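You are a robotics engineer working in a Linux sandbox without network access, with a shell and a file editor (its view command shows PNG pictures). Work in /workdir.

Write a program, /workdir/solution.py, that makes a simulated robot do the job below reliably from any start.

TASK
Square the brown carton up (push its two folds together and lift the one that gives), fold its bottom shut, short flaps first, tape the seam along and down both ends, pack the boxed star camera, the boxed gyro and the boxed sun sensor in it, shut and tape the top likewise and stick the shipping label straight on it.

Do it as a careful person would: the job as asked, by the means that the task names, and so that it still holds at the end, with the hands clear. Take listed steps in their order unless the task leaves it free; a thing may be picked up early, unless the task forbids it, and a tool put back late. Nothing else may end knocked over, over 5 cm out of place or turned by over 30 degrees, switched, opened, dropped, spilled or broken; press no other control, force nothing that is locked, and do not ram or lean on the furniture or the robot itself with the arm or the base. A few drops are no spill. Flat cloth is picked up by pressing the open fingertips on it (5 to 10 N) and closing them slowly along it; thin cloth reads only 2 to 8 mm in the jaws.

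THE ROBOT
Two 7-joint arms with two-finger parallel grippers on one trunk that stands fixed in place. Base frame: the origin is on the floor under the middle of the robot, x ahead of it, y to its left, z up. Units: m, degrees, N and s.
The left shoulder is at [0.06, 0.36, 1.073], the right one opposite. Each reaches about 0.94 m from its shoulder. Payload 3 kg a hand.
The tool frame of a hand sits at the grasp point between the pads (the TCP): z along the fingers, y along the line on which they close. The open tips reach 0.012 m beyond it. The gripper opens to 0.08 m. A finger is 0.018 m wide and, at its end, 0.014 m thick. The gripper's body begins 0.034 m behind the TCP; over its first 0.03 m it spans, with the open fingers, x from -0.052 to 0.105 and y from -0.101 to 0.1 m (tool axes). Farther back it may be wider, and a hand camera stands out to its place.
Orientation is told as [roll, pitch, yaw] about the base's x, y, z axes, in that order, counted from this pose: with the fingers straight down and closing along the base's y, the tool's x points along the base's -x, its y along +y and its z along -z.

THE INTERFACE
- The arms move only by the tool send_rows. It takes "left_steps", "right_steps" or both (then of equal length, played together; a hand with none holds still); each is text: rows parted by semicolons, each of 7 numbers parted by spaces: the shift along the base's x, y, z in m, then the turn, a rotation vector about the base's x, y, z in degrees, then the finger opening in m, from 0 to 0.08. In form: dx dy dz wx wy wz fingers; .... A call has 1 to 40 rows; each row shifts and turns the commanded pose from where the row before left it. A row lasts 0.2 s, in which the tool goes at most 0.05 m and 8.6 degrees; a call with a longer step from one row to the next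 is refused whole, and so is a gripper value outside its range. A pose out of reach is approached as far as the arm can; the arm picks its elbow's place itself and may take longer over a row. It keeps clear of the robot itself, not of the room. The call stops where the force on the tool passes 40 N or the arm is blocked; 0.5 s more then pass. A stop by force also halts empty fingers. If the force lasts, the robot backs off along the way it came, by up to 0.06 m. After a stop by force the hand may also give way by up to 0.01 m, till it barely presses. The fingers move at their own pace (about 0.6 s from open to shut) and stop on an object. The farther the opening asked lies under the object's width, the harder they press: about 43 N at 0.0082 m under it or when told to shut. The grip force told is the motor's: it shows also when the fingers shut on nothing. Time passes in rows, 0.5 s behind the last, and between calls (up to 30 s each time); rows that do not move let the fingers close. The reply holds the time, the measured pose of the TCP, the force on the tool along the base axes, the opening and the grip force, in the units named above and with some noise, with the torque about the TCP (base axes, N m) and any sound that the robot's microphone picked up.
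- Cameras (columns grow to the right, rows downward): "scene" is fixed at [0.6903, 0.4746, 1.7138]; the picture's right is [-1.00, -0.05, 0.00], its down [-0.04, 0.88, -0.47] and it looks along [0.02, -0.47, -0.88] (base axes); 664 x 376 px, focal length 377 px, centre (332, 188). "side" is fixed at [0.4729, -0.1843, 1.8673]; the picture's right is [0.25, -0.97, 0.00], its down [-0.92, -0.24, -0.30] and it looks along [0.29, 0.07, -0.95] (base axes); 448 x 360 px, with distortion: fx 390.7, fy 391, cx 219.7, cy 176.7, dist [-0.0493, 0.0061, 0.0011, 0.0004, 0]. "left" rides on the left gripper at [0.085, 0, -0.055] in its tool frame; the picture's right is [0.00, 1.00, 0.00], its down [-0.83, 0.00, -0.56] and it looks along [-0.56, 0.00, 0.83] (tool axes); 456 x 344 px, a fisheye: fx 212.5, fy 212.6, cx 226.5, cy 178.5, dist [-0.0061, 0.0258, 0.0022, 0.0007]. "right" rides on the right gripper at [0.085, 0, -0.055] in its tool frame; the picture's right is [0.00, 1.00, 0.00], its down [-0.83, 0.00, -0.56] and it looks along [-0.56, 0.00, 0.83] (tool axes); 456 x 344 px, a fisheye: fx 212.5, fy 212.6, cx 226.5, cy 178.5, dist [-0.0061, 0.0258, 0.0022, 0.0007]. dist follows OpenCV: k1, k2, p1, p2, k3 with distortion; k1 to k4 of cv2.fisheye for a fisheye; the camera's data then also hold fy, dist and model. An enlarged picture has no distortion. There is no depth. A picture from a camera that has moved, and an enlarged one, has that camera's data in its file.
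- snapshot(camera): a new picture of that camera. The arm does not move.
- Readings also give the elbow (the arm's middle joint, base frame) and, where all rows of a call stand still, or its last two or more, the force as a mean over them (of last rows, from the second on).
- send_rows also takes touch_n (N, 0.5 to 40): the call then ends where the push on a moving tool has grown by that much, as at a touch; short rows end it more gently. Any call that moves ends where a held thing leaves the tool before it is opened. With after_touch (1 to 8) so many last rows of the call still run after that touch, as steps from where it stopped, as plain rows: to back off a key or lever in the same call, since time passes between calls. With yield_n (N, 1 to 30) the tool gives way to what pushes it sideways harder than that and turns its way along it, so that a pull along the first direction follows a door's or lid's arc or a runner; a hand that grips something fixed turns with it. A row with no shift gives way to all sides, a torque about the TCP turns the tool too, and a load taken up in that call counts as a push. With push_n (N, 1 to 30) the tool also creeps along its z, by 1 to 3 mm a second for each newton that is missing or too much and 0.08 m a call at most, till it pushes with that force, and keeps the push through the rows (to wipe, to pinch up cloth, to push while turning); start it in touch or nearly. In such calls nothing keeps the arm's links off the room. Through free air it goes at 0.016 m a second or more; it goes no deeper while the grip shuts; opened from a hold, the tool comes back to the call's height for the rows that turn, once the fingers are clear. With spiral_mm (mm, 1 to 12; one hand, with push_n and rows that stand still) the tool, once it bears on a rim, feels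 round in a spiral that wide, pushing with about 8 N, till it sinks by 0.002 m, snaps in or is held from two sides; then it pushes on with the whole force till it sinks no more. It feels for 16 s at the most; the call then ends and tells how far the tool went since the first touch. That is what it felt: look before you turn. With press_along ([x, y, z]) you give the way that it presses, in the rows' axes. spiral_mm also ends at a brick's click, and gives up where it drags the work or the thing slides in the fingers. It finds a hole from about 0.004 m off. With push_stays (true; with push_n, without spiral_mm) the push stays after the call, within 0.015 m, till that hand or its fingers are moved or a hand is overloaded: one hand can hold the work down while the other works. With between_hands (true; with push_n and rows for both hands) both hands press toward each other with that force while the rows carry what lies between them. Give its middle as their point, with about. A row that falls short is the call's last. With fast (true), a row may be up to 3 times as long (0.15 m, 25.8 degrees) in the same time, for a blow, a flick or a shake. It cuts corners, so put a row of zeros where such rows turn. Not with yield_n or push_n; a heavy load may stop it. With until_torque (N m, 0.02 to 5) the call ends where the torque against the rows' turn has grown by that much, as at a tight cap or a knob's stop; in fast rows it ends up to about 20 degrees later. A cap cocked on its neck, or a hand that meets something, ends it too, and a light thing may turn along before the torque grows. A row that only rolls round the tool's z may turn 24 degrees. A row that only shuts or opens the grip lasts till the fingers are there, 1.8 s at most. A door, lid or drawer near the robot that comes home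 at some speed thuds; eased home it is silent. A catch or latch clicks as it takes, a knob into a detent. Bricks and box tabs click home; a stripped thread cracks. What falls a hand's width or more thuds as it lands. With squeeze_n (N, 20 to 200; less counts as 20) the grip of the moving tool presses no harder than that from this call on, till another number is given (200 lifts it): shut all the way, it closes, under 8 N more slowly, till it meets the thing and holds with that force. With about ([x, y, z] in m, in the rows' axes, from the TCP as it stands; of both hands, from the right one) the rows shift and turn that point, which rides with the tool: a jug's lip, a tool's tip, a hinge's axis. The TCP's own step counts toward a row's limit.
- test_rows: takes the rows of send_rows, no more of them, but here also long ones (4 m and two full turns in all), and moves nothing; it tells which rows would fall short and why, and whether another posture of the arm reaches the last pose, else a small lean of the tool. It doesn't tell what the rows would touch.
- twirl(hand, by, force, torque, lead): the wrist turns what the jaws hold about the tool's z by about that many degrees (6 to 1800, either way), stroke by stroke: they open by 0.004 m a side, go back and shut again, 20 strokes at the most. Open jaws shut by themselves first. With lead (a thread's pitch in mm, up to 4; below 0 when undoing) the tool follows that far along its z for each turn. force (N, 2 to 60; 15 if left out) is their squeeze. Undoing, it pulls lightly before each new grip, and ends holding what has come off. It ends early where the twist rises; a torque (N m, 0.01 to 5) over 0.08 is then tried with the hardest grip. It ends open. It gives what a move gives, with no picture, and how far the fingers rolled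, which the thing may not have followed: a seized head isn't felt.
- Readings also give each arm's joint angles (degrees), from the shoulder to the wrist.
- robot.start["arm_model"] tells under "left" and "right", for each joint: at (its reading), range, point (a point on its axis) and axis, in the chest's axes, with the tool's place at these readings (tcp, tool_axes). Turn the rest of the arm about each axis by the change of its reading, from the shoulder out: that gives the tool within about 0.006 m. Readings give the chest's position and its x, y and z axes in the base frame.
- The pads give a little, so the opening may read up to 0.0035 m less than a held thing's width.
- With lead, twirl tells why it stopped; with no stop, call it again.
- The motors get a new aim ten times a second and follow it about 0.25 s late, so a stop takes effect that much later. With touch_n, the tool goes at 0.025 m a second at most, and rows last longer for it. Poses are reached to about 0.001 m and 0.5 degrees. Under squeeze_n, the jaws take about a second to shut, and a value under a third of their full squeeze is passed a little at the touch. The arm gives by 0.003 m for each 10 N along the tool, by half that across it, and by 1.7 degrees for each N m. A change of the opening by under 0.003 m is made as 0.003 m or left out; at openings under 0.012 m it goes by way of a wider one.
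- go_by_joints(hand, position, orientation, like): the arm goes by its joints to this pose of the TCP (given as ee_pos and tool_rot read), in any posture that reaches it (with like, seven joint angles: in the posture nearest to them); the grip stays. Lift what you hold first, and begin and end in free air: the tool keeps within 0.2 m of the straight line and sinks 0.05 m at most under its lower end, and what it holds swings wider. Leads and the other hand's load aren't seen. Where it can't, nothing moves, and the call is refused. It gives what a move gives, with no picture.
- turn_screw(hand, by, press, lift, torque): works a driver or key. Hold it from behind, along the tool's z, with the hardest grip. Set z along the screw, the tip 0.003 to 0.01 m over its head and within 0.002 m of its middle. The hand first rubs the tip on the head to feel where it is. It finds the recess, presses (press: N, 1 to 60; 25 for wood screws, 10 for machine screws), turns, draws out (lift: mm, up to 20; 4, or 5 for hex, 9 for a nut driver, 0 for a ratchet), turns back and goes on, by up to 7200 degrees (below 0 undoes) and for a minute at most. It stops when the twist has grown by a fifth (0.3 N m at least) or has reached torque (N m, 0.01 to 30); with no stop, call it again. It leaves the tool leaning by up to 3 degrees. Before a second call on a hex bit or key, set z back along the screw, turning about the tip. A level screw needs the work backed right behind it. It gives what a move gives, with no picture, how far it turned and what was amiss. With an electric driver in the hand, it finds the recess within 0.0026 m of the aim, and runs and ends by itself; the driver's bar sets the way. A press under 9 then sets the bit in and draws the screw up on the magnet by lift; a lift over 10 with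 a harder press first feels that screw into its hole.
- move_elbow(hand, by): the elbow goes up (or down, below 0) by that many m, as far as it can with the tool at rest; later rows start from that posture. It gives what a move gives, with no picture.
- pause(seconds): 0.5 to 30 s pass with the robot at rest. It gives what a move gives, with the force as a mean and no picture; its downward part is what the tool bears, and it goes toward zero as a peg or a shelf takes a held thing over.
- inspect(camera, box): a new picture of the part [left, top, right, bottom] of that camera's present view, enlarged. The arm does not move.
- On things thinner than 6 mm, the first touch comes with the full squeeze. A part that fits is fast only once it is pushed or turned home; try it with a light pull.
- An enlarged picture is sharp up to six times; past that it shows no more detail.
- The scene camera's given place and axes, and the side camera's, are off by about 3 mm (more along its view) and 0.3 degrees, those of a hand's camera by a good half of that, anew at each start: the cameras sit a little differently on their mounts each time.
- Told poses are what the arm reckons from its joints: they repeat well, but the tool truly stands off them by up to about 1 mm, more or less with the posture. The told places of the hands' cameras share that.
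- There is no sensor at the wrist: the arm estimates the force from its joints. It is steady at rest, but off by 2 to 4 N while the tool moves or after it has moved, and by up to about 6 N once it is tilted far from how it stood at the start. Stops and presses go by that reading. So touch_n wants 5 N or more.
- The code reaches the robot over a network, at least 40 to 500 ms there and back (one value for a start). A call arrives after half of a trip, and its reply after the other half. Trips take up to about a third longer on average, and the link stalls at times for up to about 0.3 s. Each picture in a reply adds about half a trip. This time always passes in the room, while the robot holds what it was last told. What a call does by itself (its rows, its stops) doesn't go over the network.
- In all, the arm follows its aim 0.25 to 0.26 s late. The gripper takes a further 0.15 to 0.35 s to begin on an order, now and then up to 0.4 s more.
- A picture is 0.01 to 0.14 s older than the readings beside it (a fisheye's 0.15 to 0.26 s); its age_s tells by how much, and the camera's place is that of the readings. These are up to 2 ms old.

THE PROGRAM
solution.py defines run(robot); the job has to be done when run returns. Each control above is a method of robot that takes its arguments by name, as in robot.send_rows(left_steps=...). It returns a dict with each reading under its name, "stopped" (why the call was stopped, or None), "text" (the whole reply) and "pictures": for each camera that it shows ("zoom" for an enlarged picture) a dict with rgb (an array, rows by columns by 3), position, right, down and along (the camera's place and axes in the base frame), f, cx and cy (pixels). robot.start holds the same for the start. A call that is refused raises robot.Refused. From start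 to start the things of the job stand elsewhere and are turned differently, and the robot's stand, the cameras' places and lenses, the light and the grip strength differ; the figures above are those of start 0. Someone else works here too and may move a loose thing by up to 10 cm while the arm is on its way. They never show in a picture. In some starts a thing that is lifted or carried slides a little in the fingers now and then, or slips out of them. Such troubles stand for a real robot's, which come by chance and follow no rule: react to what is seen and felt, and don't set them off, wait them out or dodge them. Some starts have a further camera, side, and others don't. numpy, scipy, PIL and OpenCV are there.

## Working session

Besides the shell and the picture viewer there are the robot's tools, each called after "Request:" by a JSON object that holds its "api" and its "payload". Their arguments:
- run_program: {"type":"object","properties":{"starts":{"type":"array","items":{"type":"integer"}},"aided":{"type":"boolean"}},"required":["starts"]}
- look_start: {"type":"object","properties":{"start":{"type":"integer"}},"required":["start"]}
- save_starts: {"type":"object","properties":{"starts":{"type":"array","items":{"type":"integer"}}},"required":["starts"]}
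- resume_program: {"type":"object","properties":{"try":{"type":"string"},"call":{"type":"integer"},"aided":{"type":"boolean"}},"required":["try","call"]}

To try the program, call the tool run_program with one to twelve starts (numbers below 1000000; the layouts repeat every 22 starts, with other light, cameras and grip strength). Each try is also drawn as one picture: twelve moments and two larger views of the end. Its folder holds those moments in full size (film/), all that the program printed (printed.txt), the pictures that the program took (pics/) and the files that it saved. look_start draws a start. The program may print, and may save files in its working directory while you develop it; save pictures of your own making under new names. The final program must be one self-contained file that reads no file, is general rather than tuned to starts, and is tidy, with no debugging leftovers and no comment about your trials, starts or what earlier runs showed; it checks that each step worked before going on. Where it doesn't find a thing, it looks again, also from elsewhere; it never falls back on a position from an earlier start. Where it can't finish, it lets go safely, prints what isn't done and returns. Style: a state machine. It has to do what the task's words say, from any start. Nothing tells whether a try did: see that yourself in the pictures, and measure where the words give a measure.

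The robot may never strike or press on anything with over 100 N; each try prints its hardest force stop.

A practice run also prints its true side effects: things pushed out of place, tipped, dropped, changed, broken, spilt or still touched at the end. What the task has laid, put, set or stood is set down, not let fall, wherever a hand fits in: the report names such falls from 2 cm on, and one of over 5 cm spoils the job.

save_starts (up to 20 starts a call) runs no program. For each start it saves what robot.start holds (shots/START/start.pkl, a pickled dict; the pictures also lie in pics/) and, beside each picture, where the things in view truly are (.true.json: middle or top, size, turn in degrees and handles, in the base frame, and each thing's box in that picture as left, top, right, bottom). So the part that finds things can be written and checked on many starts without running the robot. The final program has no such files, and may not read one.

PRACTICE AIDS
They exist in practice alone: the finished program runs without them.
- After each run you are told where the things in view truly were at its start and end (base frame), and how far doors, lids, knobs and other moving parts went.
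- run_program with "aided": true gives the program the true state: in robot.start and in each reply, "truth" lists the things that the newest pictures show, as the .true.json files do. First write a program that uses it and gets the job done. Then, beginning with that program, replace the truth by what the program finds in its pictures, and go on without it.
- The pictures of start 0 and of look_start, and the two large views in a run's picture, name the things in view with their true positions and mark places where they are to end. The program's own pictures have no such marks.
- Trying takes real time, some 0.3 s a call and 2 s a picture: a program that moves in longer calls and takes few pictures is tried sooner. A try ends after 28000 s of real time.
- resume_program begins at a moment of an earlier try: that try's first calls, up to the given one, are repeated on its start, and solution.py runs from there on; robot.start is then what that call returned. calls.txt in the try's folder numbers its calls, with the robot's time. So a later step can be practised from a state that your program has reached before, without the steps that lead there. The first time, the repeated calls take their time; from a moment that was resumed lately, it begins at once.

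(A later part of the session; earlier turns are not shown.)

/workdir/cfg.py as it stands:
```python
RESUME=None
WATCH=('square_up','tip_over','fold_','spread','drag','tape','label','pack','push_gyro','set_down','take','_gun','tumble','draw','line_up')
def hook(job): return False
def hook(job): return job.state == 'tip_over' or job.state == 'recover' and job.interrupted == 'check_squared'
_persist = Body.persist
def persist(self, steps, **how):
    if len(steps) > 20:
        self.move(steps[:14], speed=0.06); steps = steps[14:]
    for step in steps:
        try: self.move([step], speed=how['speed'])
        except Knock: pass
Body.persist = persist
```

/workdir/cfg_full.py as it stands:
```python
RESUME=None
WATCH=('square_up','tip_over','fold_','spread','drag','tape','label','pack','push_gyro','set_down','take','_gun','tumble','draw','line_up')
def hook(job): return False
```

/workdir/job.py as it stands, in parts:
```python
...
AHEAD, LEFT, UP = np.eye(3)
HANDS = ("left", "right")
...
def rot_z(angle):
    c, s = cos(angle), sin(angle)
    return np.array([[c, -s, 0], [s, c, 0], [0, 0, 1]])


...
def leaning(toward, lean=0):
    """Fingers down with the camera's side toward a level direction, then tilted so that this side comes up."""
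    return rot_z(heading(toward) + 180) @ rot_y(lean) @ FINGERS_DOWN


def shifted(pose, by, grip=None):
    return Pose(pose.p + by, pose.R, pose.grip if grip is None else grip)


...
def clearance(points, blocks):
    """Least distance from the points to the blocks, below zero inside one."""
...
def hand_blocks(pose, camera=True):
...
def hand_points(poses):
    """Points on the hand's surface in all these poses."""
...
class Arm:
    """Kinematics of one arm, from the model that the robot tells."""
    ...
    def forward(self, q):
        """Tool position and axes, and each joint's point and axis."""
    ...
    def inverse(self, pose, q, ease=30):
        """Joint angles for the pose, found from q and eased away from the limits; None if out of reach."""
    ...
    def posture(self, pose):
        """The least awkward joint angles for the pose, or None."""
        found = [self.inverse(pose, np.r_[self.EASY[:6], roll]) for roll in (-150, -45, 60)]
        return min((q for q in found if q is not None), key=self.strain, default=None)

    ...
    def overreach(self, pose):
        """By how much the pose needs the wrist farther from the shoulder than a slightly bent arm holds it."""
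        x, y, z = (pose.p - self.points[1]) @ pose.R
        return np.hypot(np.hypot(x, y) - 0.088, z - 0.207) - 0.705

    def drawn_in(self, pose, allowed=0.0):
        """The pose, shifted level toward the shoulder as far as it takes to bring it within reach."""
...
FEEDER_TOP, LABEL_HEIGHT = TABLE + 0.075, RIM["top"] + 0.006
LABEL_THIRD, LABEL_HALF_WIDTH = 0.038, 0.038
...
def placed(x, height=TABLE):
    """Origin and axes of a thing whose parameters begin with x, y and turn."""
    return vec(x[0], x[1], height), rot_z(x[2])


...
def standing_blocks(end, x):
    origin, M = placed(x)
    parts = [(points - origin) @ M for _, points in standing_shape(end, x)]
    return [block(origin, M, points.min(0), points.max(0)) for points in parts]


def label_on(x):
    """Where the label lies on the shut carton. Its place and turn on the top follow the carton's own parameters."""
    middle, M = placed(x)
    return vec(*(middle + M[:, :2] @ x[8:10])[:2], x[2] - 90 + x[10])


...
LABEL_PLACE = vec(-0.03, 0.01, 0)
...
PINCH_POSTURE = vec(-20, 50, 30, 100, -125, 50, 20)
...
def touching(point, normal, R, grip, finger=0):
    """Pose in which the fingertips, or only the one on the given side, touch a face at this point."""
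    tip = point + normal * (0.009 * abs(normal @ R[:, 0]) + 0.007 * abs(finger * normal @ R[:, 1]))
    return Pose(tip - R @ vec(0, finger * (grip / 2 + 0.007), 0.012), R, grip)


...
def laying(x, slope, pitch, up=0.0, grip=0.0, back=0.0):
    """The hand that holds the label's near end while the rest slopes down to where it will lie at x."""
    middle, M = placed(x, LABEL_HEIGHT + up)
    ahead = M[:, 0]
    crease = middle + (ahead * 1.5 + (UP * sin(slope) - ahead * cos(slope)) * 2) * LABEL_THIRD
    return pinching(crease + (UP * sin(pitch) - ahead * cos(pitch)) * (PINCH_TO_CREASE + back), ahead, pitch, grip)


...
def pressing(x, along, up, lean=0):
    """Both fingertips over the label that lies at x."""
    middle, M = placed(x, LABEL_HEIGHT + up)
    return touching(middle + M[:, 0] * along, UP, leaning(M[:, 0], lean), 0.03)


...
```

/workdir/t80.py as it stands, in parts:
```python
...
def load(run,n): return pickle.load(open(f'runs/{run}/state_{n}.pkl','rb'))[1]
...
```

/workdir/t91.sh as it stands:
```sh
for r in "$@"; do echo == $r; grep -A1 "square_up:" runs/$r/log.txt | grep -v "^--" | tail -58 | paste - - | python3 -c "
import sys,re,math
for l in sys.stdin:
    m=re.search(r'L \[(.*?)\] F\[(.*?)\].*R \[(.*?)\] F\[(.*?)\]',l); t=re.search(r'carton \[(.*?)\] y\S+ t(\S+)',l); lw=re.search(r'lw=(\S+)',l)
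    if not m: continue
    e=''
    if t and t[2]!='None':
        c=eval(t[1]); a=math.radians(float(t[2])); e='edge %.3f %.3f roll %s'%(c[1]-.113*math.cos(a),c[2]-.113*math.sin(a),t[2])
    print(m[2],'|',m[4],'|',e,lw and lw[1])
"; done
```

Request:
{"api": "run_program", "payload": {"starts": [29,885], "aided": true}}

```text
start 29: the program ran to its end; ended at 97 s after 69 calls; force stops 0; side effects: none; picture: runs/085_start29/film.png
truly, at the start (base frame, m): boxed star camera middle [0.712, -0.475, 0.761], turned -122.0 degrees; brown carton inside top [0.67, 0.09, 0.818], turned -110.0 degrees; boxed gyro middle [0.719, 0.429, 0.76], turned -85.0 degrees; boxed sun sensor middle [0.717, 0.262, 0.756], turned 105.0 degrees; shipping label middle [0.846, 0.463, 0.815], turned -110.0 degrees; brown carton back bottom flap middle [0.577, -0.036, 0.751], turned to 0.0 degrees (shut 90.0, open 0.0); brown carton right bottom flap middle [0.569, -0.07, 0.744], turned to -0.0 degrees (shut 90.0, open 0.0); brown carton back wall middle [0.661, -0.066, 0.751], turned to 178.0 degrees (shut 90.0, open 0.0); brown carton right wall middle [0.649, -0.099, 0.744], turned to 2.0 degrees (shut 90.0, open 0.0); brown carton right top flap middle [0.729, -0.128, 0.744], turned to -0.0 degrees (shut 90.0, open 0.0); brown carton back top flap middle [0.744, -0.096, 0.751], turned to 0.0 degrees (shut 90.0, open 0.0); brown carton front bottom flap middle [0.629, 0.105, 0.742], turned to 0.0 degrees (shut 90.0, open 0.0); red tape gun middle [0.8, -0.242, 0.769], turned 27.0 degrees; brown carton left bottom flap middle [0.644, 0.137, 0.748], turned to 0.0 degrees (shut 90.0, open 0.0); brown carton left wall middle [0.724, 0.108, 0.748], turned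 to 2.0 degrees (shut 90.0, open 0.0); brown carton front top flap middle [0.796, 0.045, 0.742], turned to 0.0 degrees (shut 90.0, open 0.0)
truly, at the end (base frame, m): brown carton middle [0.662, 0.023, 0.742], turned -90.0 degrees; boxed star camera middle [0.712, -0.475, 0.761], turned -122.0 degrees; brown carton inside top [0.617, 0.023, 0.818], turned -90.0 degrees; boxed gyro middle [0.703, 0.451, 0.76], turned -135.0 degrees; boxed sun sensor middle [0.717, 0.262, 0.756], turned 105.0 degrees; shipping label middle [0.846, 0.463, 0.815], turned -110.0 degrees; brown carton back bottom flap middle [0.573, -0.004, 0.893], turned to 0.0 degrees (shut 90.0, open 0.0); brown carton back wall middle [0.662, -0.005, 0.893], turned to 100.5 degrees (shut 90.0, open 0.0); brown carton right bottom flap middle [0.577, -0.103, 0.817], turned to -0.0 degrees (shut 90.0, open 0.0); brown carton left bottom flap middle [0.577, 0.121, 0.818], turned to 0.0 degrees (shut 90.0, open 0.0); brown carton right wall middle [0.661, -0.103, 0.817], turned to 79.5 degrees (shut 90.0, open 0.0); brown carton left wall middle [0.662, 0.121, 0.818], turned to 79.5 degrees (shut 90.0, open 0.0); brown carton back top flap middle [0.751, -0.005, 0.893], turned to 0.0 degrees (shut 90.0, open 0.0); brown carton right top flap middle [0.746, -0.103, 0.817], turned to -0.0 degrees (shut 90.0, open 0.0); brown carton left top flap middle [0.747, 0.121, 0.818], turned to 0.0 degrees (shut 90.0, open 0.0); brown carton front bottom flap middle [0.573, 0.023, 0.742], turned to 1.0 degrees (shut 90.0, open 0.0)
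truly, parts that move: brown carton back bottom flap turns from 90 (shut) to 0 (open) degrees: 0 at the start, 0 to 0 on the way, 0 at the end; brown carton right bottom flap turns from 90 (shut) to 0 (open) degrees: -0 at the start, -0 to -0 on the way, -0 at the end; brown carton back wall turns from 90 (shut) to 0 (open) degrees: 178 at the start, 45 to 178 on the way, 100.5 at the end; brown carton right wall turns from 90 (shut) to 0 (open) degrees: 2 at the start, 2 to 135 on the way, 79.5 at the end; brown carton right top flap turns from 90 (shut) to 0 (open) degrees: -0 at the start, -0 to -0 on the way, -0 at the end; brown carton back top flap turns from 90 (shut) to 0 (open) degrees: 0 at the start, 0 to 0 on the way, 0 at the end; brown carton front bottom flap turns from 90 (shut) to 0 (open) degrees: 0 at the start, 0 to 1.1 on the way, 1 at the end; brown carton left bottom flap turns from 90 (shut) to 0 (open) degrees: 0 at the start, 0 to 0 on the way, 0 at the end
last state tip_over t=96

start 885: the program ran to its end; ended at 112 s after 82 calls; force stops 0; side effects: none; picture: runs/085_start885/film.png
truly, at the start (base frame, m): boxed star camera middle [0.713, -0.509, 0.761], turned -102.0 degrees; brown carton inside top [0.676, -0.002, 0.818], turned -106.0 degrees; boxed gyro middle [0.67, 0.225, 0.76], turned 157.0 degrees; boxed sun sensor middle [0.782, 0.215, 0.756], turned -156.0 degrees; shipping label middle [0.711, 0.378, 0.815], turned -78.0 degrees; label feeder middle [0.736, 0.383, 0.777], turned -78.0 degrees; brown carton back bottom flap middle [0.592, -0.134, 0.751], turned to 0.0 degrees (shut 90.0, open 0.0); brown carton back wall middle [0.678, -0.158, 0.751], turned to 178.0 degrees (shut 90.0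, open 0.0); brown carton left bottom flap middle [0.647, 0.043, 0.748], turned to 0.0 degrees (shut 90.0, open 0.0); brown carton front bottom flap middle [0.633, 0.01, 0.742], turned to 0.0 degrees (shut 90.0, open 0.0); brown carton left wall middle [0.729, 0.02, 0.748], turned to 2.0 degrees (shut 90.0, open 0.0); brown carton back top flap middle [0.763, -0.183, 0.751], turned to 0.0 degrees (shut 90.0, open 0.0); red tape gun middle [0.719, -0.36, 0.769], turned 6.0 degrees; brown carton left top flap middle [0.81, -0.004, 0.748], turned to 0.0 degrees (shut 90.0, open 0.0); brown carton front top flap middle [0.804, -0.039, 0.742], turned to 0.0 degrees (shut 90.0, open 0.0)
truly, at the end (base frame, m): boxed star camera middle [0.713, -0.509, 0.761], turned -102.0 degrees; brown carton inside top [0.615, 0.019, 0.818], turned -90.0 degrees; boxed gyro middle [0.58, 0.352, 0.76], turned -180.0 degrees; boxed sun sensor middle [0.58, 0.49, 0.756], turned -135.0 degrees; shipping label middle [0.711, 0.378, 0.815], turned -78.0 degrees; brown carton back bottom flap middle [0.57, -0.009, 0.893], turned to 0.0 degrees (shut 90.0, open 0.0); brown carton back wall middle [0.659, -0.009, 0.893], turned to 100.8 degrees (shut 90.0, open 0.0); brown carton right bottom flap middle [0.574, -0.107, 0.817], turned to -0.0 degrees (shut 90.0, open 0.0); brown carton left bottom flap middle [0.574, 0.116, 0.818], turned to 0.0 degrees (shut 90.0, open 0.0); brown carton right wall middle [0.659, -0.107, 0.817], turned to 79.2 degrees (shut 90.0, open 0.0); brown carton back top flap middle [0.748, -0.009, 0.893], turned to 0.0 degrees (shut 90.0, open 0.0); brown carton left wall middle [0.659, 0.116, 0.818], turned to 79.2 degrees (shut 90.0, open 0.0); brown carton right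 top flap middle [0.744, -0.107, 0.817], turned to -0.0 degrees (shut 90.0, open 0.0); brown carton left top flap middle [0.744, 0.116, 0.818], turned to 0.0 degrees (shut 90.0, open 0.0); label feeder middle [0.736, 0.383, 0.777], turned -78.0 degrees; brown carton front bottom flap middle [0.57, 0.019, 0.742], turned to 0.1 degrees (shut 90.0, open 0.0)
truly, parts that move: brown carton back bottom flap turns from 90 (shut) to 0 (open) degrees: 0 at the start, 0 to 0 on the way, 0 at the end; brown carton back wall turns from 90 (shut) to 0 (open) degrees: 178 at the start, 45 to 178 on the way, 100.8 at the end; brown carton left bottom flap turns from 90 (shut) to 0 (open) degrees: 0 at the start, 0 to 0 on the way, 0 at the end; brown carton front bottom flap turns from 90 (shut) to 0 (open) degrees: 0 at the start, 0 to 0.1 on the way, 0.1 at the end; brown carton left wall turns from 90 (shut) to 0 (open) degrees: 2 at the start, 2 to 135 on the way, 79.2 at the end; brown carton back top flap turns from 90 (shut) to 0 (open) degrees: 0 at the start, 0 to 0 on the way, 0 at the end; brown carton left top flap turns from 90 (shut) to 0 (open) degrees: 0 at the start, 0 to 0 on the way, 0 at the end; brown carton front top flap turns from 90 (shut) to 0 (open) degrees: 0 at the start, 0 to 0.1 on the way, 0.1 at the end
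last state tip_over t=112
```

```bash
cd /workdir && bash t91.sh 085_start29 085_start885
```

```text
== 085_start29
 0 20 2 |  -1 -17 0 | edge -0.093 0.742 roll 0 2.0
 0 4 -1 | -1 -4 3 | edge -0.094 0.740 roll 9 74.5
3 4 0 | -1 -2 -1 | edge -0.093 0.741 roll 12 83.7
1 2 0 |  0 -3 -2 | edge -0.092 0.744 roll 14 92.2
 2 2 -1 | -1 -4 -1 | edge -0.087 0.743 roll 19 98.5
 2 4 -2 |  0 -3 -2 | edge -0.082 0.745 roll 23 105.0
3 4 0 | -1 -2 0 | edge -0.076 0.744 roll 28 111.6
 0 4 -1 | -1 -3 1 | edge -0.065 0.739 roll 34 114.9
0 5 0 |  0 -2 4 | edge -0.057 0.739 roll 38 119.7
2 4 0 |  0 -4 0 | edge -0.050 0.739 roll 42 125.5
2 3 0 | -1 -2 0 | edge -0.042 0.740 roll 46 131.0
 0 5 -1 | -1 -5 1 | edge -0.033 0.738 roll 51 135.0
2 7 5 | -1 -1 0 | edge -0.039 0.740 roll 46 130.0
1 4 2 |  0 -1 1 | edge -0.051 0.739 roll 41 126.7
2 2 0 | -1 -1 -1 | edge -0.064 0.740 roll 35 122.1
1 6 2 | -1 -1 2 | edge -0.071 0.741 roll 30 116.7
3 6 4 | -2 -1 3 | edge -0.075 0.740 roll 26 112.7
3 8 2 | -1 -2 4 | edge -0.081 0.740 roll 22 108.4
3 9 4 | -2 -2 5 | edge -0.084 0.740 roll 18 104.3
 3 10 2 |  0 -1 8 | edge -0.088 0.740 roll 14 100.3
2 9 2 | -1 0 6 | edge -0.090 0.742 roll 12 97.9
3 7 2 | 1 1 7 | edge -0.090 0.740 roll 11 95.5
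4 8 0 | 0 1 7 | edge -0.091 0.741 roll 9 93.0
1 7 1 | -1 1 7 | edge -0.091 0.741 roll 8 90.4
3 1 0 | 0 0 2 | edge -0.091 0.741 roll 7 85.8
3 1 0 | -1 0 -2 | edge -0.090 0.742 roll 0 79.5
3 0 0 | 0 1 0 | edge -0.090 0.742 roll 0 79.5
 1 1 -2 | -1 2 -1 | edge -0.090 0.742 roll 0 79.5
2 2 0 |  0 0 -1 | edge -0.090 0.742 roll 0 79.5
== 085_start885
-3 21 3 |  0 -21 4 | edge -0.093 0.742 roll 0 2.0
-1 1 -2 |  0 -6 2 | edge -0.094 0.742 roll 8 74.5
-2 3 -3 |  2 -4 0 | edge -0.094 0.741 roll 12 84.0
-2 1 -2 |  1 -2 0 | edge -0.091 0.742 roll 15 92.5
-1 0 -2 |  1 -3 -1 | edge -0.087 0.742 roll 19 98.5
-2 0 -2 |  0 -3 0 | edge -0.080 0.742 roll 24 104.6
-1 2 -1 |  1 -2 -2 | edge -0.075 0.744 roll 28 111.0
-2 1 -2 |  1 -4 1 | edge -0.065 0.740 roll 34 116.0
-3 2 -1 |  0 -3 2 | edge -0.058 0.739 roll 38 120.0
-4 0 -3 |  0 -3 2 | edge -0.051 0.739 roll 42 125.7
-2 2 -2 |  1 -2 1 | edge -0.043 0.740 roll 46 130.7
-1 3 -4 | -1 -4 2 | edge -0.035 0.739 roll 50 135.0
-4 6 5 |  0 -1 3 | edge -0.040 0.740 roll 46 130.2
-3 5 3 | 0 0 2 | edge -0.051 0.739 roll 41 126.2
-3 3 3 |  0 -2 1 | edge -0.066 0.739 roll 35 122.8
-2 5 1 |  1 -3 1 | edge -0.073 0.741 roll 30 117.5
-1 3 4 |  0 -2 4 | edge -0.079 0.739 roll 26 113.6
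-1 4 2 |  2 -1 5 | edge -0.086 0.742 roll 21 110.2
-4 6 1 |  1 -2 6 | edge -0.088 0.740 roll 18 105.4
-2 4 1 |  1 -3 8 | edge -0.091 0.742 roll 13 101.1
0 6 2 |  2 -2 6 | edge -0.092 0.741 roll 12 98.6
-3 5 1 |  0 -1 9 | edge -0.093 0.741 roll 10 96.1
-2 4 2 |  0 -2 7 | edge -0.094 0.741 roll 9 93.7
-2 2 0 |  1 -2 7 | edge -0.094 0.740 roll 8 91.2
 0 -1 0 | 2 0 3 | edge -0.094 0.741 roll 6 86.7
-2 0 0 |  1 1 -1 | edge -0.094 0.742 roll 0 79.2
-1 -2 0 |  0 0 -1 | edge -0.094 0.742 roll 0 79.2
 0 -2 0 | 2 1 0 | edge -0.094 0.742 roll 0 79.2
-2 -2 -1 |  0 -2 0 | edge -0.094 0.742 roll 0 79.2
```

```bash
cd /workdir && cp src_bak12/5_paths.py src/5_paths.py && cp cfg_full.py cfg.py && ./build.sh && sed -n 318,400p src/6_job.py && grep -n "def label_on" -A10 src/3_things.py && grep -h "LABEL \[" runs/07[78]*/log.txt runs/083*/log.txt | cut -c1-110
```

```text
    def survey(self):
        pictures = self.search(*LOOSE_THINGS, "flat", "leaflet")
        self.edges = {hand: table_reach(p, SIDE[hand], self.obstacles()) for hand, p in zip(HANDS, pictures)}
        return "make_room"

    def choose_spots(self):
        """Where to work on the carton and where to tape it, clear of the feeder and of the gun's own place."""
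        feeder = self.blocks("label feeder")
        self.work_y, self.upend_y = (
            max(np.arange(-0.06, 0.021, 0.01), key=lambda y: min(clearance(room + LEFT * y, feeder), 0.02) + 0.05 * y)
            for room in (squaring_room(0), upending_room(0)))
        home = self.gun_places()[0]
        gun = np.vstack([hand_points([gun_grip(home, 0.05)]), skin(gun_blocks(home), 0.03)])

        def room_at(y):
            x = vec(TAPE_X, y, TAPE_TURN, 0, 90, 90, 90, 90)
            carton = standing_blocks("top", x)
            far_hand = hand_points([taping_pose(*placed(x, RIM["top"]), -0.14, -0.05, 12)])
            return min(clearance(gun, carton), clearance(skin(feeder), carton) - 0.08,
                       clearance(far_hand, self.blocks("leaflet")), 0.03) - 0.05 * abs(y + 0.03)

        self.tape_y = max(np.arange(-0.05, 0.031, 0.01), key=room_at)

    def work_room(self):
        room = [upending_room(self.upend_y), turning_room((TAPE_X, self.tape_y, 0)), turning_room(PACKING_PLACE)]
        if self.form == "flat":
            room += [squaring_room(self.work_y), sliding_room(self.carton, self.work_y)]
        return np.vstack(room)

    def needed_room(self):
        return np.vstack([self.work_room()] + [self.gun_room(x) for x in self.gun_places()])

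    def gun_places(self):
        """Where the gun belongs and where it lies."""
        return [x for x in (self.gun_home, self.places["tape gun"]) if x is not None]

    @staticmethod
    def gun_room(x):
        return np.vstack([skin(gun_blocks(x), 0.03), low_points(solo("right", gun_grip(x, 0.05)))])

    def gun_spot(self):
        """The nearest place for the gun that is out of the work's way, if possible without moving a box."""
        gun, arm = self.places["tape gun"], self.body.arms["right"]
        room = self.work_room()
        room = room[room[:, 1] < self.work_y - 0.1]
        if clearance(room, gun_blocks(gun)) > 0.008 and points_ahead(gun):
            return gun

        def cost(x):
            points = self.gun_room(x)
            boxes_there = sum(clearance(points, self.blocks(name)) < 0.012 for name in BOXES)
            return np.linalg.norm(x[:2] - gun[:2]) + 0.15 * boxes_there

        spots = [vec(x, y, turn, FLAT) for x in np.arange(0.68, 0.81, 0.03)
                 for y in np.arange(0.075 - self.edges["right"], -0.2, 0.02) for turn in {0, gun[2]}]
        for x in sorted(filter(points_ahead, spots), key=cost):
            if clearance(room, gun_blocks(x)) > 0.02 and arm.posture(shifted(gun_grip(x, 0.05), UP * 0.16)) is not None:
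                return x
        raise Trouble("there is no room to work")

    def better_moved_now(self, name):
        """Whether a box can be gripped now, but not for packing once the carton stands open."""
        open_carton = standing_blocks("top", vec(*PACKING_PLACE, 0, 0, 0, -35, -35))
        later = self.blocks(*self.places.keys() - {name}) + open_carton
        return (self.best_grip(name, packing_grips(name), later) is None
                and self.best_grip(name, moving_grips(name, self.places[name]), self.obstacles(name)) is not None)

    def make_room(self):
        """Move one thing that is in the work's way: first the boxes, then the gun."""
        self.choose_spots()
        gun_spot = self.gun_rest = self.gun_spot()
        needed = np.vstack([self.needed_room(), self.gun_room(gun_spot)])
        work = np.vstack([self.work_room(), self.gun_room(gun_spot)])
        for name in BOXES:
            if clearance(work, self.blocks(name)) < 0.008 or self.better_moved_now(name):
                self.move_box_aside(name, needed)
                return "make_room"
        if gun_spot is self.places["tape gun"]:
            return "square_up"
        self.move_gun(gun_spot)
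        return "make_room"

173:def label_on(x):
174-    """Where the label lies on the shut carton. Its place and turn on the top follow the carton's own parameters."""
175-    middle, M = placed(x)
176-    return vec(*(middle + M[:, :2] @ x[8:10])[:2], x[2] - 90 + x[10])
177-
178-
179-def labelled_shape(x):
180-    return standing_shape("top", x) + [("paper", label_corners(*placed(label_on(x), LABEL_HEIGHT)))]
181-
182-
183-Model = namedtuple("Model", "shape blocks steps stiffness", defaults=[1])
LABEL [ 0.6515  0.0019 71.375   5.7188 90.     90.     90.1875 90.     -0.0278  0.01    0.2812] truth: 
LABEL [ 0.6507 -0.0267 71.4375  5.5625 90.     90.     90.0625 90.0625 -0.0311  0.0091  0.6562] truth: 
LABEL [ 0.6493 -0.0194 70.0625  4.7812 90.     90.     90.1875 89.25   -0.0277  0.008  -0.1875] truth: 
LABEL [ 0.6505 -0.0271 73.1875  4.1875 90.     90.     90.     90.     -0.033   0.0148  0.0938] truth: 
LABEL [ 0.6492  0.0091 70.25    4.5938 90.     90.     90.1875 89.625  -0.0295  0.0069 -2.0625] truth: 
LABEL [ 0.6515 -0.0176 70.9375  4.4375 90.     90.     90.     88.5    -0.0316  0.008  -0.75  ] truth: 
LABEL [ 0.6505 -0.0275 72.8125  4.9375 90.     90.     90.     88.125  -0.0303  0.0067  0.1875] truth: 
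LABEL [ 0.6505 -0.0304 71.75    4.9062 90.     90.     90.     90.     -0.0297  0.01    0.    ] truth: 
LABEL [ 0.6486 -0.0291 73.3125  5.4062 90.     90.     90.     89.8125 -0.0325  0.0106  0.6562] truth: 
LABEL [ 0.6478 -0.029  69.3125  4.2812 90.     90.     90.375  91.3125 -0.0333  0.0139  0.0938] truth: 
LABEL [ 0.6471  0.0135 68.5625  4.9375 90.     90.     90.625  89.875  -0.03    0.01    0.4688] truth: 
LABEL [ 0.6558 -0.0165 72.5     4.2188 90.     90.     90.     89.625  -0.0291  0.0094  0.6562] truth: 
LABEL [ 0.6485 -0.0287 71.75    4.5    90.     90.     90.     89.8125 -0.0363  0.0069 -1.5   ] truth: 
LABEL [ 0.6496  0.0061 70.      5.25   90.     90.     90.     90.     -0.0292  0.0097  0.8438] truth: 
LABEL [ 0.6513 -0.0232 69.4375  5.5938 90.     90.     90.     89.8125 -0.0302  0.0098 -0.75  ] truth: 
LABEL [ 0.6528 -0.0261 73.875   5.2812 90.     90.     90.     90.375  -0.0303  0.0119 -1.5   ] truth: 
LABEL [ 0.6482 -0.0211 71.1875  4.7812 90.     90.     90.     89.625  -0.0333  0.01   -1.5938] truth: 
LABEL [ 0.6484 -0.0297 73.6875  4.5312 90.     90.     90.0625 89.875  -0.0325  0.0141 -0.1875] truth: 
LABEL [ 0.6495  0.0111 71.4375  4.625  90.     90.     90.0625 88.375  -0.0305  0.0122 -0.375 ] truth: 
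LABEL [ 0.6506 -0.0135 70.75    4.9375 90.     90.     90.     88.6875 -0.0303  0.01    0.8438] truth: 
LABEL [ 0.6509 -0.0291 71.25    4.875  90.     90.     90.0625 88.9375 -0.0311  0.0116 -0.1875] truth: 
LABEL [ 0.6484 -0.0285 73.5     6.125  90.     90.     90.     90.     -0.0344  0.0106  0.1875] truth: 
LABEL [ 0.6494 -0.0171 71.5     6.2812 90.     90.     90.     90.     -0.0292  0.01    0.    ] truth: 
LABEL [ 0.6507 -0.0269 70.875   5.3125 90.     90.     90.     90.     -0.0325  0.0113  0.    ] truth: 
LABEL [ 0.6521 -0.0295 70.6875  4.5938 90.     90.     90.     90.1875 -0.0352  0.0102  0.0938] truth: 
LABEL [ 0.6469 -0.034  73.0625  4.2188 90.     90.     90.     90.     -0.03    0.0138  0.1875] truth: 
LABEL [ 0.6453 -0.0289 74.3125  4.     90.     90.     90.     89.8125 -0.0322  0.0128 -1.9688] truth: 
LABEL [ 0.6511  0.0069 71.0625  5.625  90.     90.     90.     89.4375 -0.0287  0.0112 -0.0938] truth: 
LABEL [ 0.6494 -0.0267 72.875   5.5    90.     90.     90.     89.25   -0.0291  0.0105  0.0938] truth: 
LABEL [ 0.6469 -0.0172 70.875   5.9688 90.     90.     90.75   89.8125 -0.0298  0.0075  2.1562] truth: 
LABEL [ 0.6525 -0.0251 71.3125  5.0938 90.     90.     90.0625 90.0625 -0.0258  0.0097 -0.1875] truth: 
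LABEL [ 0.6499 -0.0154 71.875   6.2812 90.     90.     90.5625 90.     -0.0306  0.0109  0.    ] truth: 
LABEL [ 0.65   -0.027  71.0625  6.9062 90.     90.     90.     90.9375 -0.0325  0.0095 -0.8438] truth: 
```

```bash
cd /workdir && grep -n "STATE take_label" -A40 runs/083_start889/log.txt | cut -c1-230 | head -60; sed -n 995,1016p src/6_job.py
```

```text
751:STATE take_label call 405 t=774 wall=1264
752- [406 777s] travel:1483 send | R [ 0.5498 -0.4202 1.0997] F[0 0 0] g0.0799/0 q[ -8 -11 1 126 0 64 -7]
753- [407 781s] look_from:1487 send | L [0.7622 0.444 0.9605] F[1 0 2] g0.0799/0 q[ 0 34 -8 87 5 59 -10]
754- [408 781s] look_from:1490 snap left
755-    find label feeder: [0.816  0.4458 5.125 ] fits [(0.81, 0.65)] truth: 
756- [409 783s] travel:1483 send | L [0.7207 0.4455 1.0695] F[0 0 1] g0.0799/0 q[ 0 21 -9 91 4 68 -9]
757- [410 786s] travel:1483 go_b | L [0.715 0.4296 1.0693] F[ 0 -1 3] g0.0799/0 q[-12 9 11 119 -92 36 3]
758- [411 789s] travel:1483 send | L [0.7147 0.43 0.851 ] F[ 1 -2 2] g0.03/0 q[ -11 33 11 116 -117 44 32]
759- [412 790s] take_label:2137 send | L [0.73 0.4317 0.8246] F[ 0 -2 2] g0.03/0 q[ -11 38 10 111 -119 44 33]
760- truth: 
761- [413 792s] take_label:2138 send | L [0.7702 0.4356 0.8374] F[ 2 -3 3] g0.03/0 q[ -11 41 10 103 -115 42 27]
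762- truth: 
763- [414 794s] take_label:2139 send | L [0.7693 0.4356 0.8369] F[-2 -2 2] g0.0004/34 q[ -11 41 10 103 -115 42 27]
764- truth: 
765- [415 798s] take_label:2141 send | L [0.6702 0.426 0.8954] F[ 0 -2 1] g0.0004/34 q[ -11 21 10 126 -114 41 29]
766- truth: 
767-STATE lay_label call 415 t=798 wall=1294
768-lay_label: a pose is out of reach
769-STATE recover call 415 t=798 wall=1294
770- [416 799s] free_hands:2210 paus
771- [417 801s] free_hands:2215 send | R [ 0.5497 -0.42 1.1 ] F[1 0 1] g0.0799/0 q[ -8 -11 1 126 0 64 -7]
772- [418 802s] free_hands:2215 send | L [0.6702 0.4261 0.9209] F[ 1 -2 2] g0.0004/35 q[ -11 18 10 126 -111 40 26] | R [ 0.5495 -0.4201 1.1453] F[0 0 1] g0.0799/0 q[ -8 -12 1 121 0 71 -7]
773- [419 804s] free_hands:2215 send | L [0.6701 0.4266 1.0692] F[ 0 -2 2] g0.0004/34 q[-12 2 10 128 -90 34 2] | R [ 0.5496 -0.42 1.1452] F[0 0 1] g0.0799/0 q[ -8 -12 1 121 0 71 -7]
774-STATE set_right call 419 t=804 wall=1307
775-STATE check_laid call 419 t=804 wall=1307
776- [420 810s] look_from:1487 send | L [0.5694 0.2275 1.1393] F[ 0 -1 0] g0.0004/34 q[ 4 -9 8 120 10 64 -61] | R [ 0.5691 -0.1999 1.1397] F[2 0 0] g0.0799/0 q[ 8 -8 7 119 10 64 -57]
777- [421 810s] look_from:1490 snap left
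778- [422 810s] look_from:1490 snap right
779-    find top: [ 0.6553  0.0141 75.      3.5938 90.     90.     89.8125 87.1875] fits [(0.97, 0.94)] truth: 
780-STATE lay_label call 422 t=810 wall=1320
781-lay_label: a pose is out of reach
782-STATE recover call 422 t=810 wall=1320
783- [423 812s] free_hands:2210 paus
784- [424 813s] free_hands:2215 send | R [ 0.5693 -0.1998 1.1398] F[2 0 1] g0.0799/0 q[ 8 -8 7 119 10 64 -57]
785- [425 815s] free_hands:2215 send | L [0.569 0.2277 1.1642] F[1 0 2] g0.0004/34 q[ 4 -10 7 117 10 68 -60] | R [ 0.5683 -0.2029 1.1844] F[0 1 1] g0.0799/0 q[ 8 -9 6 114 9 70 -56]
786- [426 816s] free_hands:2215 send | L [0.569 0.2277 1.1642] F[1 0 2] g0.0004/34 q[ 4 -10 7 117 10 68 -60] | R [ 0.5683 -0.2026 1.1842] F[0 2 0] g0.0799/0 q[ 8 -9 6 114 9 70 -56]
787-STATE set_right call 426 t=816 wall=1330
788-STATE check_laid call 426 t=816 wall=1330
789- [427 817s] look_from:1487 send | L [0.5697 0.2286 1.1391] F[2 0 2] g0.0004/34 q[ 4 -9 8 120 10 64 -61] | R [ 0.5698 -0.1993 1.1394] F[1 1 0] g0.0799/0 q[ 8 -8 6 119 9 64 -57]
790- [428 817s] look_from:1490 snap left
791- [429 817s] look_from:1490 snap right
        body.set_grip("right", 0.05)
        body.move(solo("right", shifted(body.aim["right"], UP * 0.08)), speed=0.12)
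        self.places["tape gun"] = spot

    def finish(self):
        for _ in range(3):
            try:
                self.free_hands()
                if self.body.holds("left"):
                    self.travel({"left": laying(label_on(np.r_[self.carton, LABEL_PLACE]), 48, 38, 0.01)})
                    self.body.let_go("left", 0.03)
                self.travel({hand: self.parked(hand) for hand in HANDS})
                break
            except (Trouble, self.body.robot.Refused) as trouble:
                print(f"finish: {trouble}")
        if self.to_do:
            print("Not done:", ", ".join(self.to_do))
        return "done"


def run(robot):
    Job(robot).run()
```

```bash
cd /workdir && cat > t92.py <<'E'
from job import *
import pickle
st=pickle.load(open('shots/0/start.pkl','rb'))
A={h:Arm(st,h) for h in HANDS}
for c in [(0.65,-0.03,72),(0.65,0.01,72),(0.6553,0.014,75),(0.67,0.01,72),(0.65,0.04,80),(0.665,0.035,80),(0.665,0.035,64),(0.62,-0.06,64),(0.665,-0.075,80),(0.665,-0.075,64)]:
    x=label_on(np.r_[c,0,90,90,90,90,LABEL_PLACE])
    R={'wait':shifted(pressing(x,0.07,0.07,-35),LEFT*-0.05),'over':pressing(x,0.036,0.03,-35),'on':pressing(x,0.036,-0.006,-35),'up':pressing(x,0.036,0.06,-35),'o25':pressing(x,0.036,0.03,-25),'o15':pressing(x,0.036,0.03,-15),'press':pressing(x,0.036,0.04)}
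    L={'high':laying(x,48,38,0.04),'low':laying(x,14,48),'back':laying(x,14,48,back=0.08)}
    print(c,' '.join(f"{k} {A['right'].overreach(p):.3f}{'' if A['right'].posture(p) is not None else '!'}" for k,p in R.items()),'|',' '.join(f"{k} {A['left'].overreach(p):.3f}{'' if A['left'].inverse(p,PINCH_POSTURE,ease=0) is not None else '!'}" for k,p in L.items()))
E
python3 t92.py; grep -n "STATE lay_label" -A24 runs/078_start449/log.txt | cut -c1-150 | grep -v "truth: $" | head -20;  grep -l "LABEL \[ 0.6471" runs/07[78]*/log.txt
```

```text
(0.65, -0.03, 72) wait 0.003 over -0.014 on -0.015 up -0.013 o25 -0.045 o15 -0.076 press -0.119 | high -0.177 low -0.174 back -0.222
(0.65, 0.01, 72) wait 0.013 over -0.001 on -0.001 up 0.001 o25 -0.030 o15 -0.059 press -0.101 | high -0.206 low -0.203 back -0.253
(0.6553, 0.014, 75) wait 0.027! over 0.012 on 0.012 up 0.014 o25 -0.018 o15 -0.049 press -0.092 | high -0.196 low -0.193 back -0.241
(0.67, 0.01, 72) wait 0.032! over 0.018! on 0.017! up 0.019! o25 -0.012 o15 -0.041 press -0.083 | high -0.192 low -0.189 back -0.240
(0.65, 0.04, 80) wait 0.042! over 0.029! on 0.028! up 0.030! o25 -0.003 o15 -0.035 press -0.080 | high -0.201 low -0.198 back -0.243
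(0.665, 0.035, 80) wait 0.054! over 0.040! on 0.040! up 0.042! o25 0.008 o15 -0.024 press -0.070 | high -0.187 low -0.184 back -0.230
(0.665, 0.035, 64) wait 0.013 over 0.002 on 0.002 up 0.003 o25 -0.022 o15 -0.047 press -0.081 | high -0.236 low -0.233 back -0.290
(0.62, -0.06, 64) wait -0.052 over -0.071 on -0.071 up -0.069 o25 -0.098 o15 -0.126 press -0.165 | high -0.199 low -0.196 back -0.247
(0.665, -0.075, 80) wait 0.026! over 0.004 on 0.003 up 0.005 o25 -0.031 o15 -0.067 press -0.118 | high -0.105 low -0.101 back -0.142
(0.665, -0.075, 64) wait -0.010 over -0.031 on -0.031 up -0.029 o25 -0.060 o15 -0.088 press -0.129 | high -0.158 low -0.156 back -0.208
634:STATE lay_label call 344 t=657 wall=913
635- [345 662s] travel:1471 send | R [ 0.7044 -0.0874 0.9296] F[-1 -4 1] g0.0298/0 q[ 10 67 19 34 4 108 -139]
636- [346 667s] lay_label:2118 send | L [ 0.6094 -0.0143 0.9624] F[1 0 0] g0.0004/22 q[ 15 26 31 113 -92 60 13]
638- [347 670s] lay_label:2120 send | L [ 0.5917 -0.0085 0.8891] F[ 1 -1 1] g0.0004/22 q[ 16 33 31 112 -88 59 9]
640- [348 670s] label_slip:2107 snap left
641- [349 670s] label_slip:2107 snap right
642-    slip label [-0.0004 -0.004   1.    ] [Fit(x=array([-0.0004, -0.004 ,  1.    , 23.5625, 39.125 ]), match=0.9086324051557301, seen=0.85232373980
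643- [350 672s] lay_label:2127 send | R [ 0.6722 -0.0281 0.8909] F[-1 -3 0] g0.0298/0 q[ 12 62 20 50 6 95 -137]
645- [351 674s] lay_label:2128 send | R [ 0.6712 -0.0273 0.8604] F[-4 -4 13] g0.0303/0 q[ 12 64 20 51 5 93 -137]
647- [352 676s] lay_label:2129 send | L [ 0.5911 -0.0085 0.8894] F[ 1 -2 2] g0.0143/0 q[ 16 33 31 112 -88 60 9]
649- [353 678s] lay_label:2130 send | L [ 0.572 -0.0018 0.9114] F[ 1 -1 2] g0.0203/0 q[ 15 28 32 117 -86 59 9]
651- [354 680s] lay_label:2131 send | L [0.54 0.0083 0.9489] F[ 0 -1 1] g0.0203/0 q[ 14 18 34 123 -81 58 7]
653- [355 681s] lay_label:2132 send | R [ 0.6716 -0.028 0.9211] F[ 0 -2 0] g0.0298/0 q[ 12 60 21 50 6 98 -136]
655-STATE check_laid call 355 t=681 wall=969
656- [356 685s] look_from:1475 send | L [0.5634 0.2245 1.1397] F[ 0 0 -1] g0.08/0 q[ -3 -10 14 121 12 64 -61] | R [ 0.5633 -0.203 1.1398] F[ 1 -2 0] g
657- [357 685s] look_from:1478 snap left
658- [358 685s] look_from:1478 snap right
runs/077_start240/log.txt
```

```bash
cd /workdir && cat > t93.py <<'E'
from job import *
import pickle
st=pickle.load(open('shots/0/start.pkl','rb'))
A={h:Arm(st,h) for h in HANDS}
for c in [(0.65,-0.03,72),(0.6553,0.014,75),(0.665,0.035,80)]:
  x=label_on(np.r_[c,0,90,90,90,90,LABEL_PLACE])
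  for lean in (-35,-30,-25,-20,-15):
    left=[laying(x,48,38,0.04),laying(x,48,38,0.005),laying(x,30,43),laying(x,14,48),laying(x,14,48,grip=0.02,back=0.03)]
    wait=A['right'].drawn_in(shifted(pressing(x,0.07,0.07,lean),LEFT*-0.05))
    on=[pressing(x,0.036,u,lean) for u in (0.03,-0.006)]
    lb=[b for p in left for b in hand_blocks(p)]; lb2=[b for p in left[3:] for b in hand_blocks(p)]
    ql=A['left'].inverse(left[3],PINCH_POSTURE,ease=0); qr=A['right'].posture(on[1])
    links=None
    if qr is not None:
        pl=A['left'].forward(ql)[2]; pr=A['right'].forward(qr)[2]
        links=min(np.linalg.norm(a-b) for a in np.vstack([np.linspace(pl[3],pl[4],8),pl[5:]]) for b in np.vstack([np.linspace(pr[3],pr[4],8),pr[5:]]))
    print(c,lean,'wait %.3f on %.3f'%(clearance(hand_points([wait]),lb),clearance(hand_points(on),lb2)),'links',links and round(links,3),'over %.3f'%A['right'].overreach(on[0]),qr is not None and qr.round(), 'carton %.3f'%clearance(hand_points(on[1:])[np.linalg.norm(hand_points(on[1:])-on[1].p,axis=1)>0.05],standing_blocks('top',np.r_[c,0,90,90,90,90])))
E
python3 t93.py
```

```text
(0.65, -0.03, 72) -35 wait 0.046 on 0.021 links 0.194 over -0.014 [  12.   59.   13.   59.   10.   90. -143.] carton 0.012
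(0.65, -0.03, 72) -30 wait 0.045 on 0.017 links 0.193 over -0.029 [  12.   54.   13.   67.    8.   83. -143.] carton 0.018
(0.65, -0.03, 72) -25 wait 0.039 on 0.010 links 0.188 over -0.045 [  12.   50.   13.   74.    6.   76. -142.] carton 0.025
(0.65, -0.03, 72) -20 wait 0.032 on 0.006 links 0.18 over -0.060 [  12.   47.   13.   80.    4.   69. -141.] carton 0.031
(0.65, -0.03, 72) -15 wait 0.027 on -0.002 links 0.172 over -0.076 [  13.   44.   13.   85.    1.   63. -139.] carton 0.037
(0.6553, 0.014, 75) -35 wait 0.025 on 0.021 links 0.174 over 0.012 [  17.   71.   13.   36.    9.  100. -141.] carton 0.012
(0.6553, 0.014, 75) -30 wait 0.030 on 0.017 links 0.183 over -0.003 [  17.   62.   13.   52.    7.   89. -141.] carton 0.018
(0.6553, 0.014, 75) -25 wait 0.036 on 0.010 links 0.181 over -0.018 [  16.   57.   13.   62.    5.   81. -141.] carton 0.025
(0.6553, 0.014, 75) -20 wait 0.030 on 0.006 links 0.176 over -0.033 [  17.   53.   13.   69.    2.   74. -140.] carton 0.031
(0.6553, 0.014, 75) -15 wait 0.025 on -0.002 links 0.167 over -0.049 [  17.   50.   13.   76.   -0.   67. -138.] carton 0.037
(0.665, 0.035, 80) -35 wait 0.014 on 0.021 links None over 0.040 False carton 0.012
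(0.665, 0.035, 80) -30 wait 0.011 on 0.017 links None over 0.025 False carton 0.018
(0.665, 0.035, 80) -25 wait 0.012 on 0.010 links 0.155 over 0.008 [  21.   67.   12.   42.    4.   91. -143.] carton 0.025
(0.665, 0.035, 80) -20 wait 0.021 on 0.006 links 0.154 over -0.008 [  20.   60.   12.   56.    1.   81. -143.] carton 0.031
(0.665, 0.035, 80) -15 wait 0.021 on -0.002 links 0.151 over -0.024 [  20.   55.   13.   65.   -1.   72. -141.] carton 0.037
```

```bash
cd /workdir && cat > t93.py <<'E'
from job import *
import pickle
st=pickle.load(open('shots/0/start.pkl','rb'))
A={h:Arm(st,h) for h in HANDS}
print(LABEL_THIRD,LABEL_HALF_WIDTH)
def pressing(x, along, up, lean=0, swing=0):
    middle, M = placed(x, LABEL_HEIGHT + up)
    return touching(middle + M[:, 0] * along, UP, rot_z(swing) @ leaning(M[:, 0], lean), 0.03)
for c in [(0.65,-0.03,72),(0.6553,0.014,75),(0.665,0.035,80),(0.665,-0.07,80)]:
  x=label_on(np.r_[c,0,90,90,90,90,LABEL_PLACE])
  for swing in (0,-10,-20,-30):
    lean=-35
    left=[laying(x,48,38,0.04),laying(x,48,38,0.005),laying(x,30,43),laying(x,14,48),laying(x,14,48,grip=0.02,back=0.03)]
    wait=A['right'].drawn_in(shifted(pressing(x,0.07,0.07,lean,swing),LEFT*-0.05))
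    on=[pressing(x,0.036,u,lean,swing) for u in (0.03,-0.006)]
    lb=[b for p in left for b in hand_blocks(p)]; lb2=[b for p in left[3:] for b in hand_blocks(p)]
    ql=A['left'].inverse(left[3],PINCH_POSTURE,ease=0); qr=A['right'].posture(on[1])
    links=None
    if qr is not None:
        pl=A['left'].forward(ql)[2]; pr=A['right'].forward(qr)[2]
        links=min(np.linalg.norm(a-b) for a in np.vstack([np.linspace(pl[3],pl[4],8),pl[5:]]) for b in np.vstack([np.linspace(pr[3],pr[4],8),pr[5:]]))
    print(c,swing,'wait %.3f on %.3f'%(clearance(hand_points([wait]),lb),clearance(hand_points(on),lb2)),'links',links and round(links,3),'over %.3f'%A['right'].overreach(on[0]),qr is not None and qr.round(), 'carton %.3f'%clearance(hand_points(on[1:])[np.linalg.norm(hand_points(on[1:])-on[1].p,axis=1)>0.05],standing_blocks('top',np.r_[c,0,90,90,90,90])))
print(A['right'].range)
E
python3 t93.py
```

```text
0.038 0.038
(0.65, -0.03, 72) 0 wait 0.046 on 0.021 links 0.194 over -0.014 [  12.   59.   13.   59.   10.   90. -143.] carton 0.012
(0.65, -0.03, 72) -10 wait 0.051 on 0.019 links 0.2 over -0.031 [   9.   55.   14.   68.   14.   83. -137.] carton 0.010
(0.65, -0.03, 72) -20 wait 0.049 on 0.015 links 0.197 over -0.051 [   8.   51.   14.   76.   18.   75. -131.] carton 0.009
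(0.65, -0.03, 72) -30 wait 0.046 on 0.010 links 0.191 over -0.072 [   7.   47.   14.   83.   23.   68. -126.] carton 0.009
(0.6553, 0.014, 75) 0 wait 0.025 on 0.021 links 0.174 over 0.012 [  17.   71.   13.   36.    9.  100. -141.] carton 0.012
(0.6553, 0.014, 75) -10 wait 0.039 on 0.019 links 0.191 over -0.005 [  14.   63.   14.   53.   13.   89. -135.] carton 0.010
(0.6553, 0.014, 75) -20 wait 0.047 on 0.015 links 0.197 over -0.024 [  12.   57.   15.   64.   17.   80. -129.] carton 0.009
(0.6553, 0.014, 75) -30 wait 0.044 on 0.010 links 0.191 over -0.046 [  10.   53.   15.   73.   21.   71. -123.] carton 0.009
(0.665, 0.035, 80) 0 wait 0.014 on 0.021 links None over 0.040 False carton 0.012
(0.665, 0.035, 80) -10 wait 0.018 on 0.019 links None over 0.024 False carton 0.010
(0.665, 0.035, 80) -20 wait 0.030 on 0.015 links 0.179 over 0.005 [  16.   68.   14.   45.   14.   90. -129.] carton 0.009
(0.665, 0.035, 80) -30 wait 0.037 on 0.010 links 0.187 over -0.015 [  13.   60.   15.   59.   18.   79. -123.] carton 0.009
(0.665, -0.07, 80) 0 wait 0.017 on 0.021 links 0.142 over 0.005 [  12.   66.   12.   46.    6.  100. -151.] carton 0.012
(0.665, -0.07, 80) -10 wait 0.033 on 0.019 links 0.159 over -0.009 [   9.   60.   12.   56.   10.   92. -144.] carton 0.010
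(0.665, -0.07, 80) -20 wait 0.043 on 0.015 links 0.172 over -0.026 [   7.   56.   13.   65.   14.   85. -138.] carton 0.009
(0.665, -0.07, 80) -30 wait 0.041 on 0.010 links 0.18 over -0.045 [   5.   52.   13.   73.   18.   77. -132.] carton 0.009
[[-164.  164.]
 [ -99.   99.]
 [-164.  164.]
 [   6.  174.]
 [-164.  164.]
 [ -33.  179.]
 [-209.  119.]]
```

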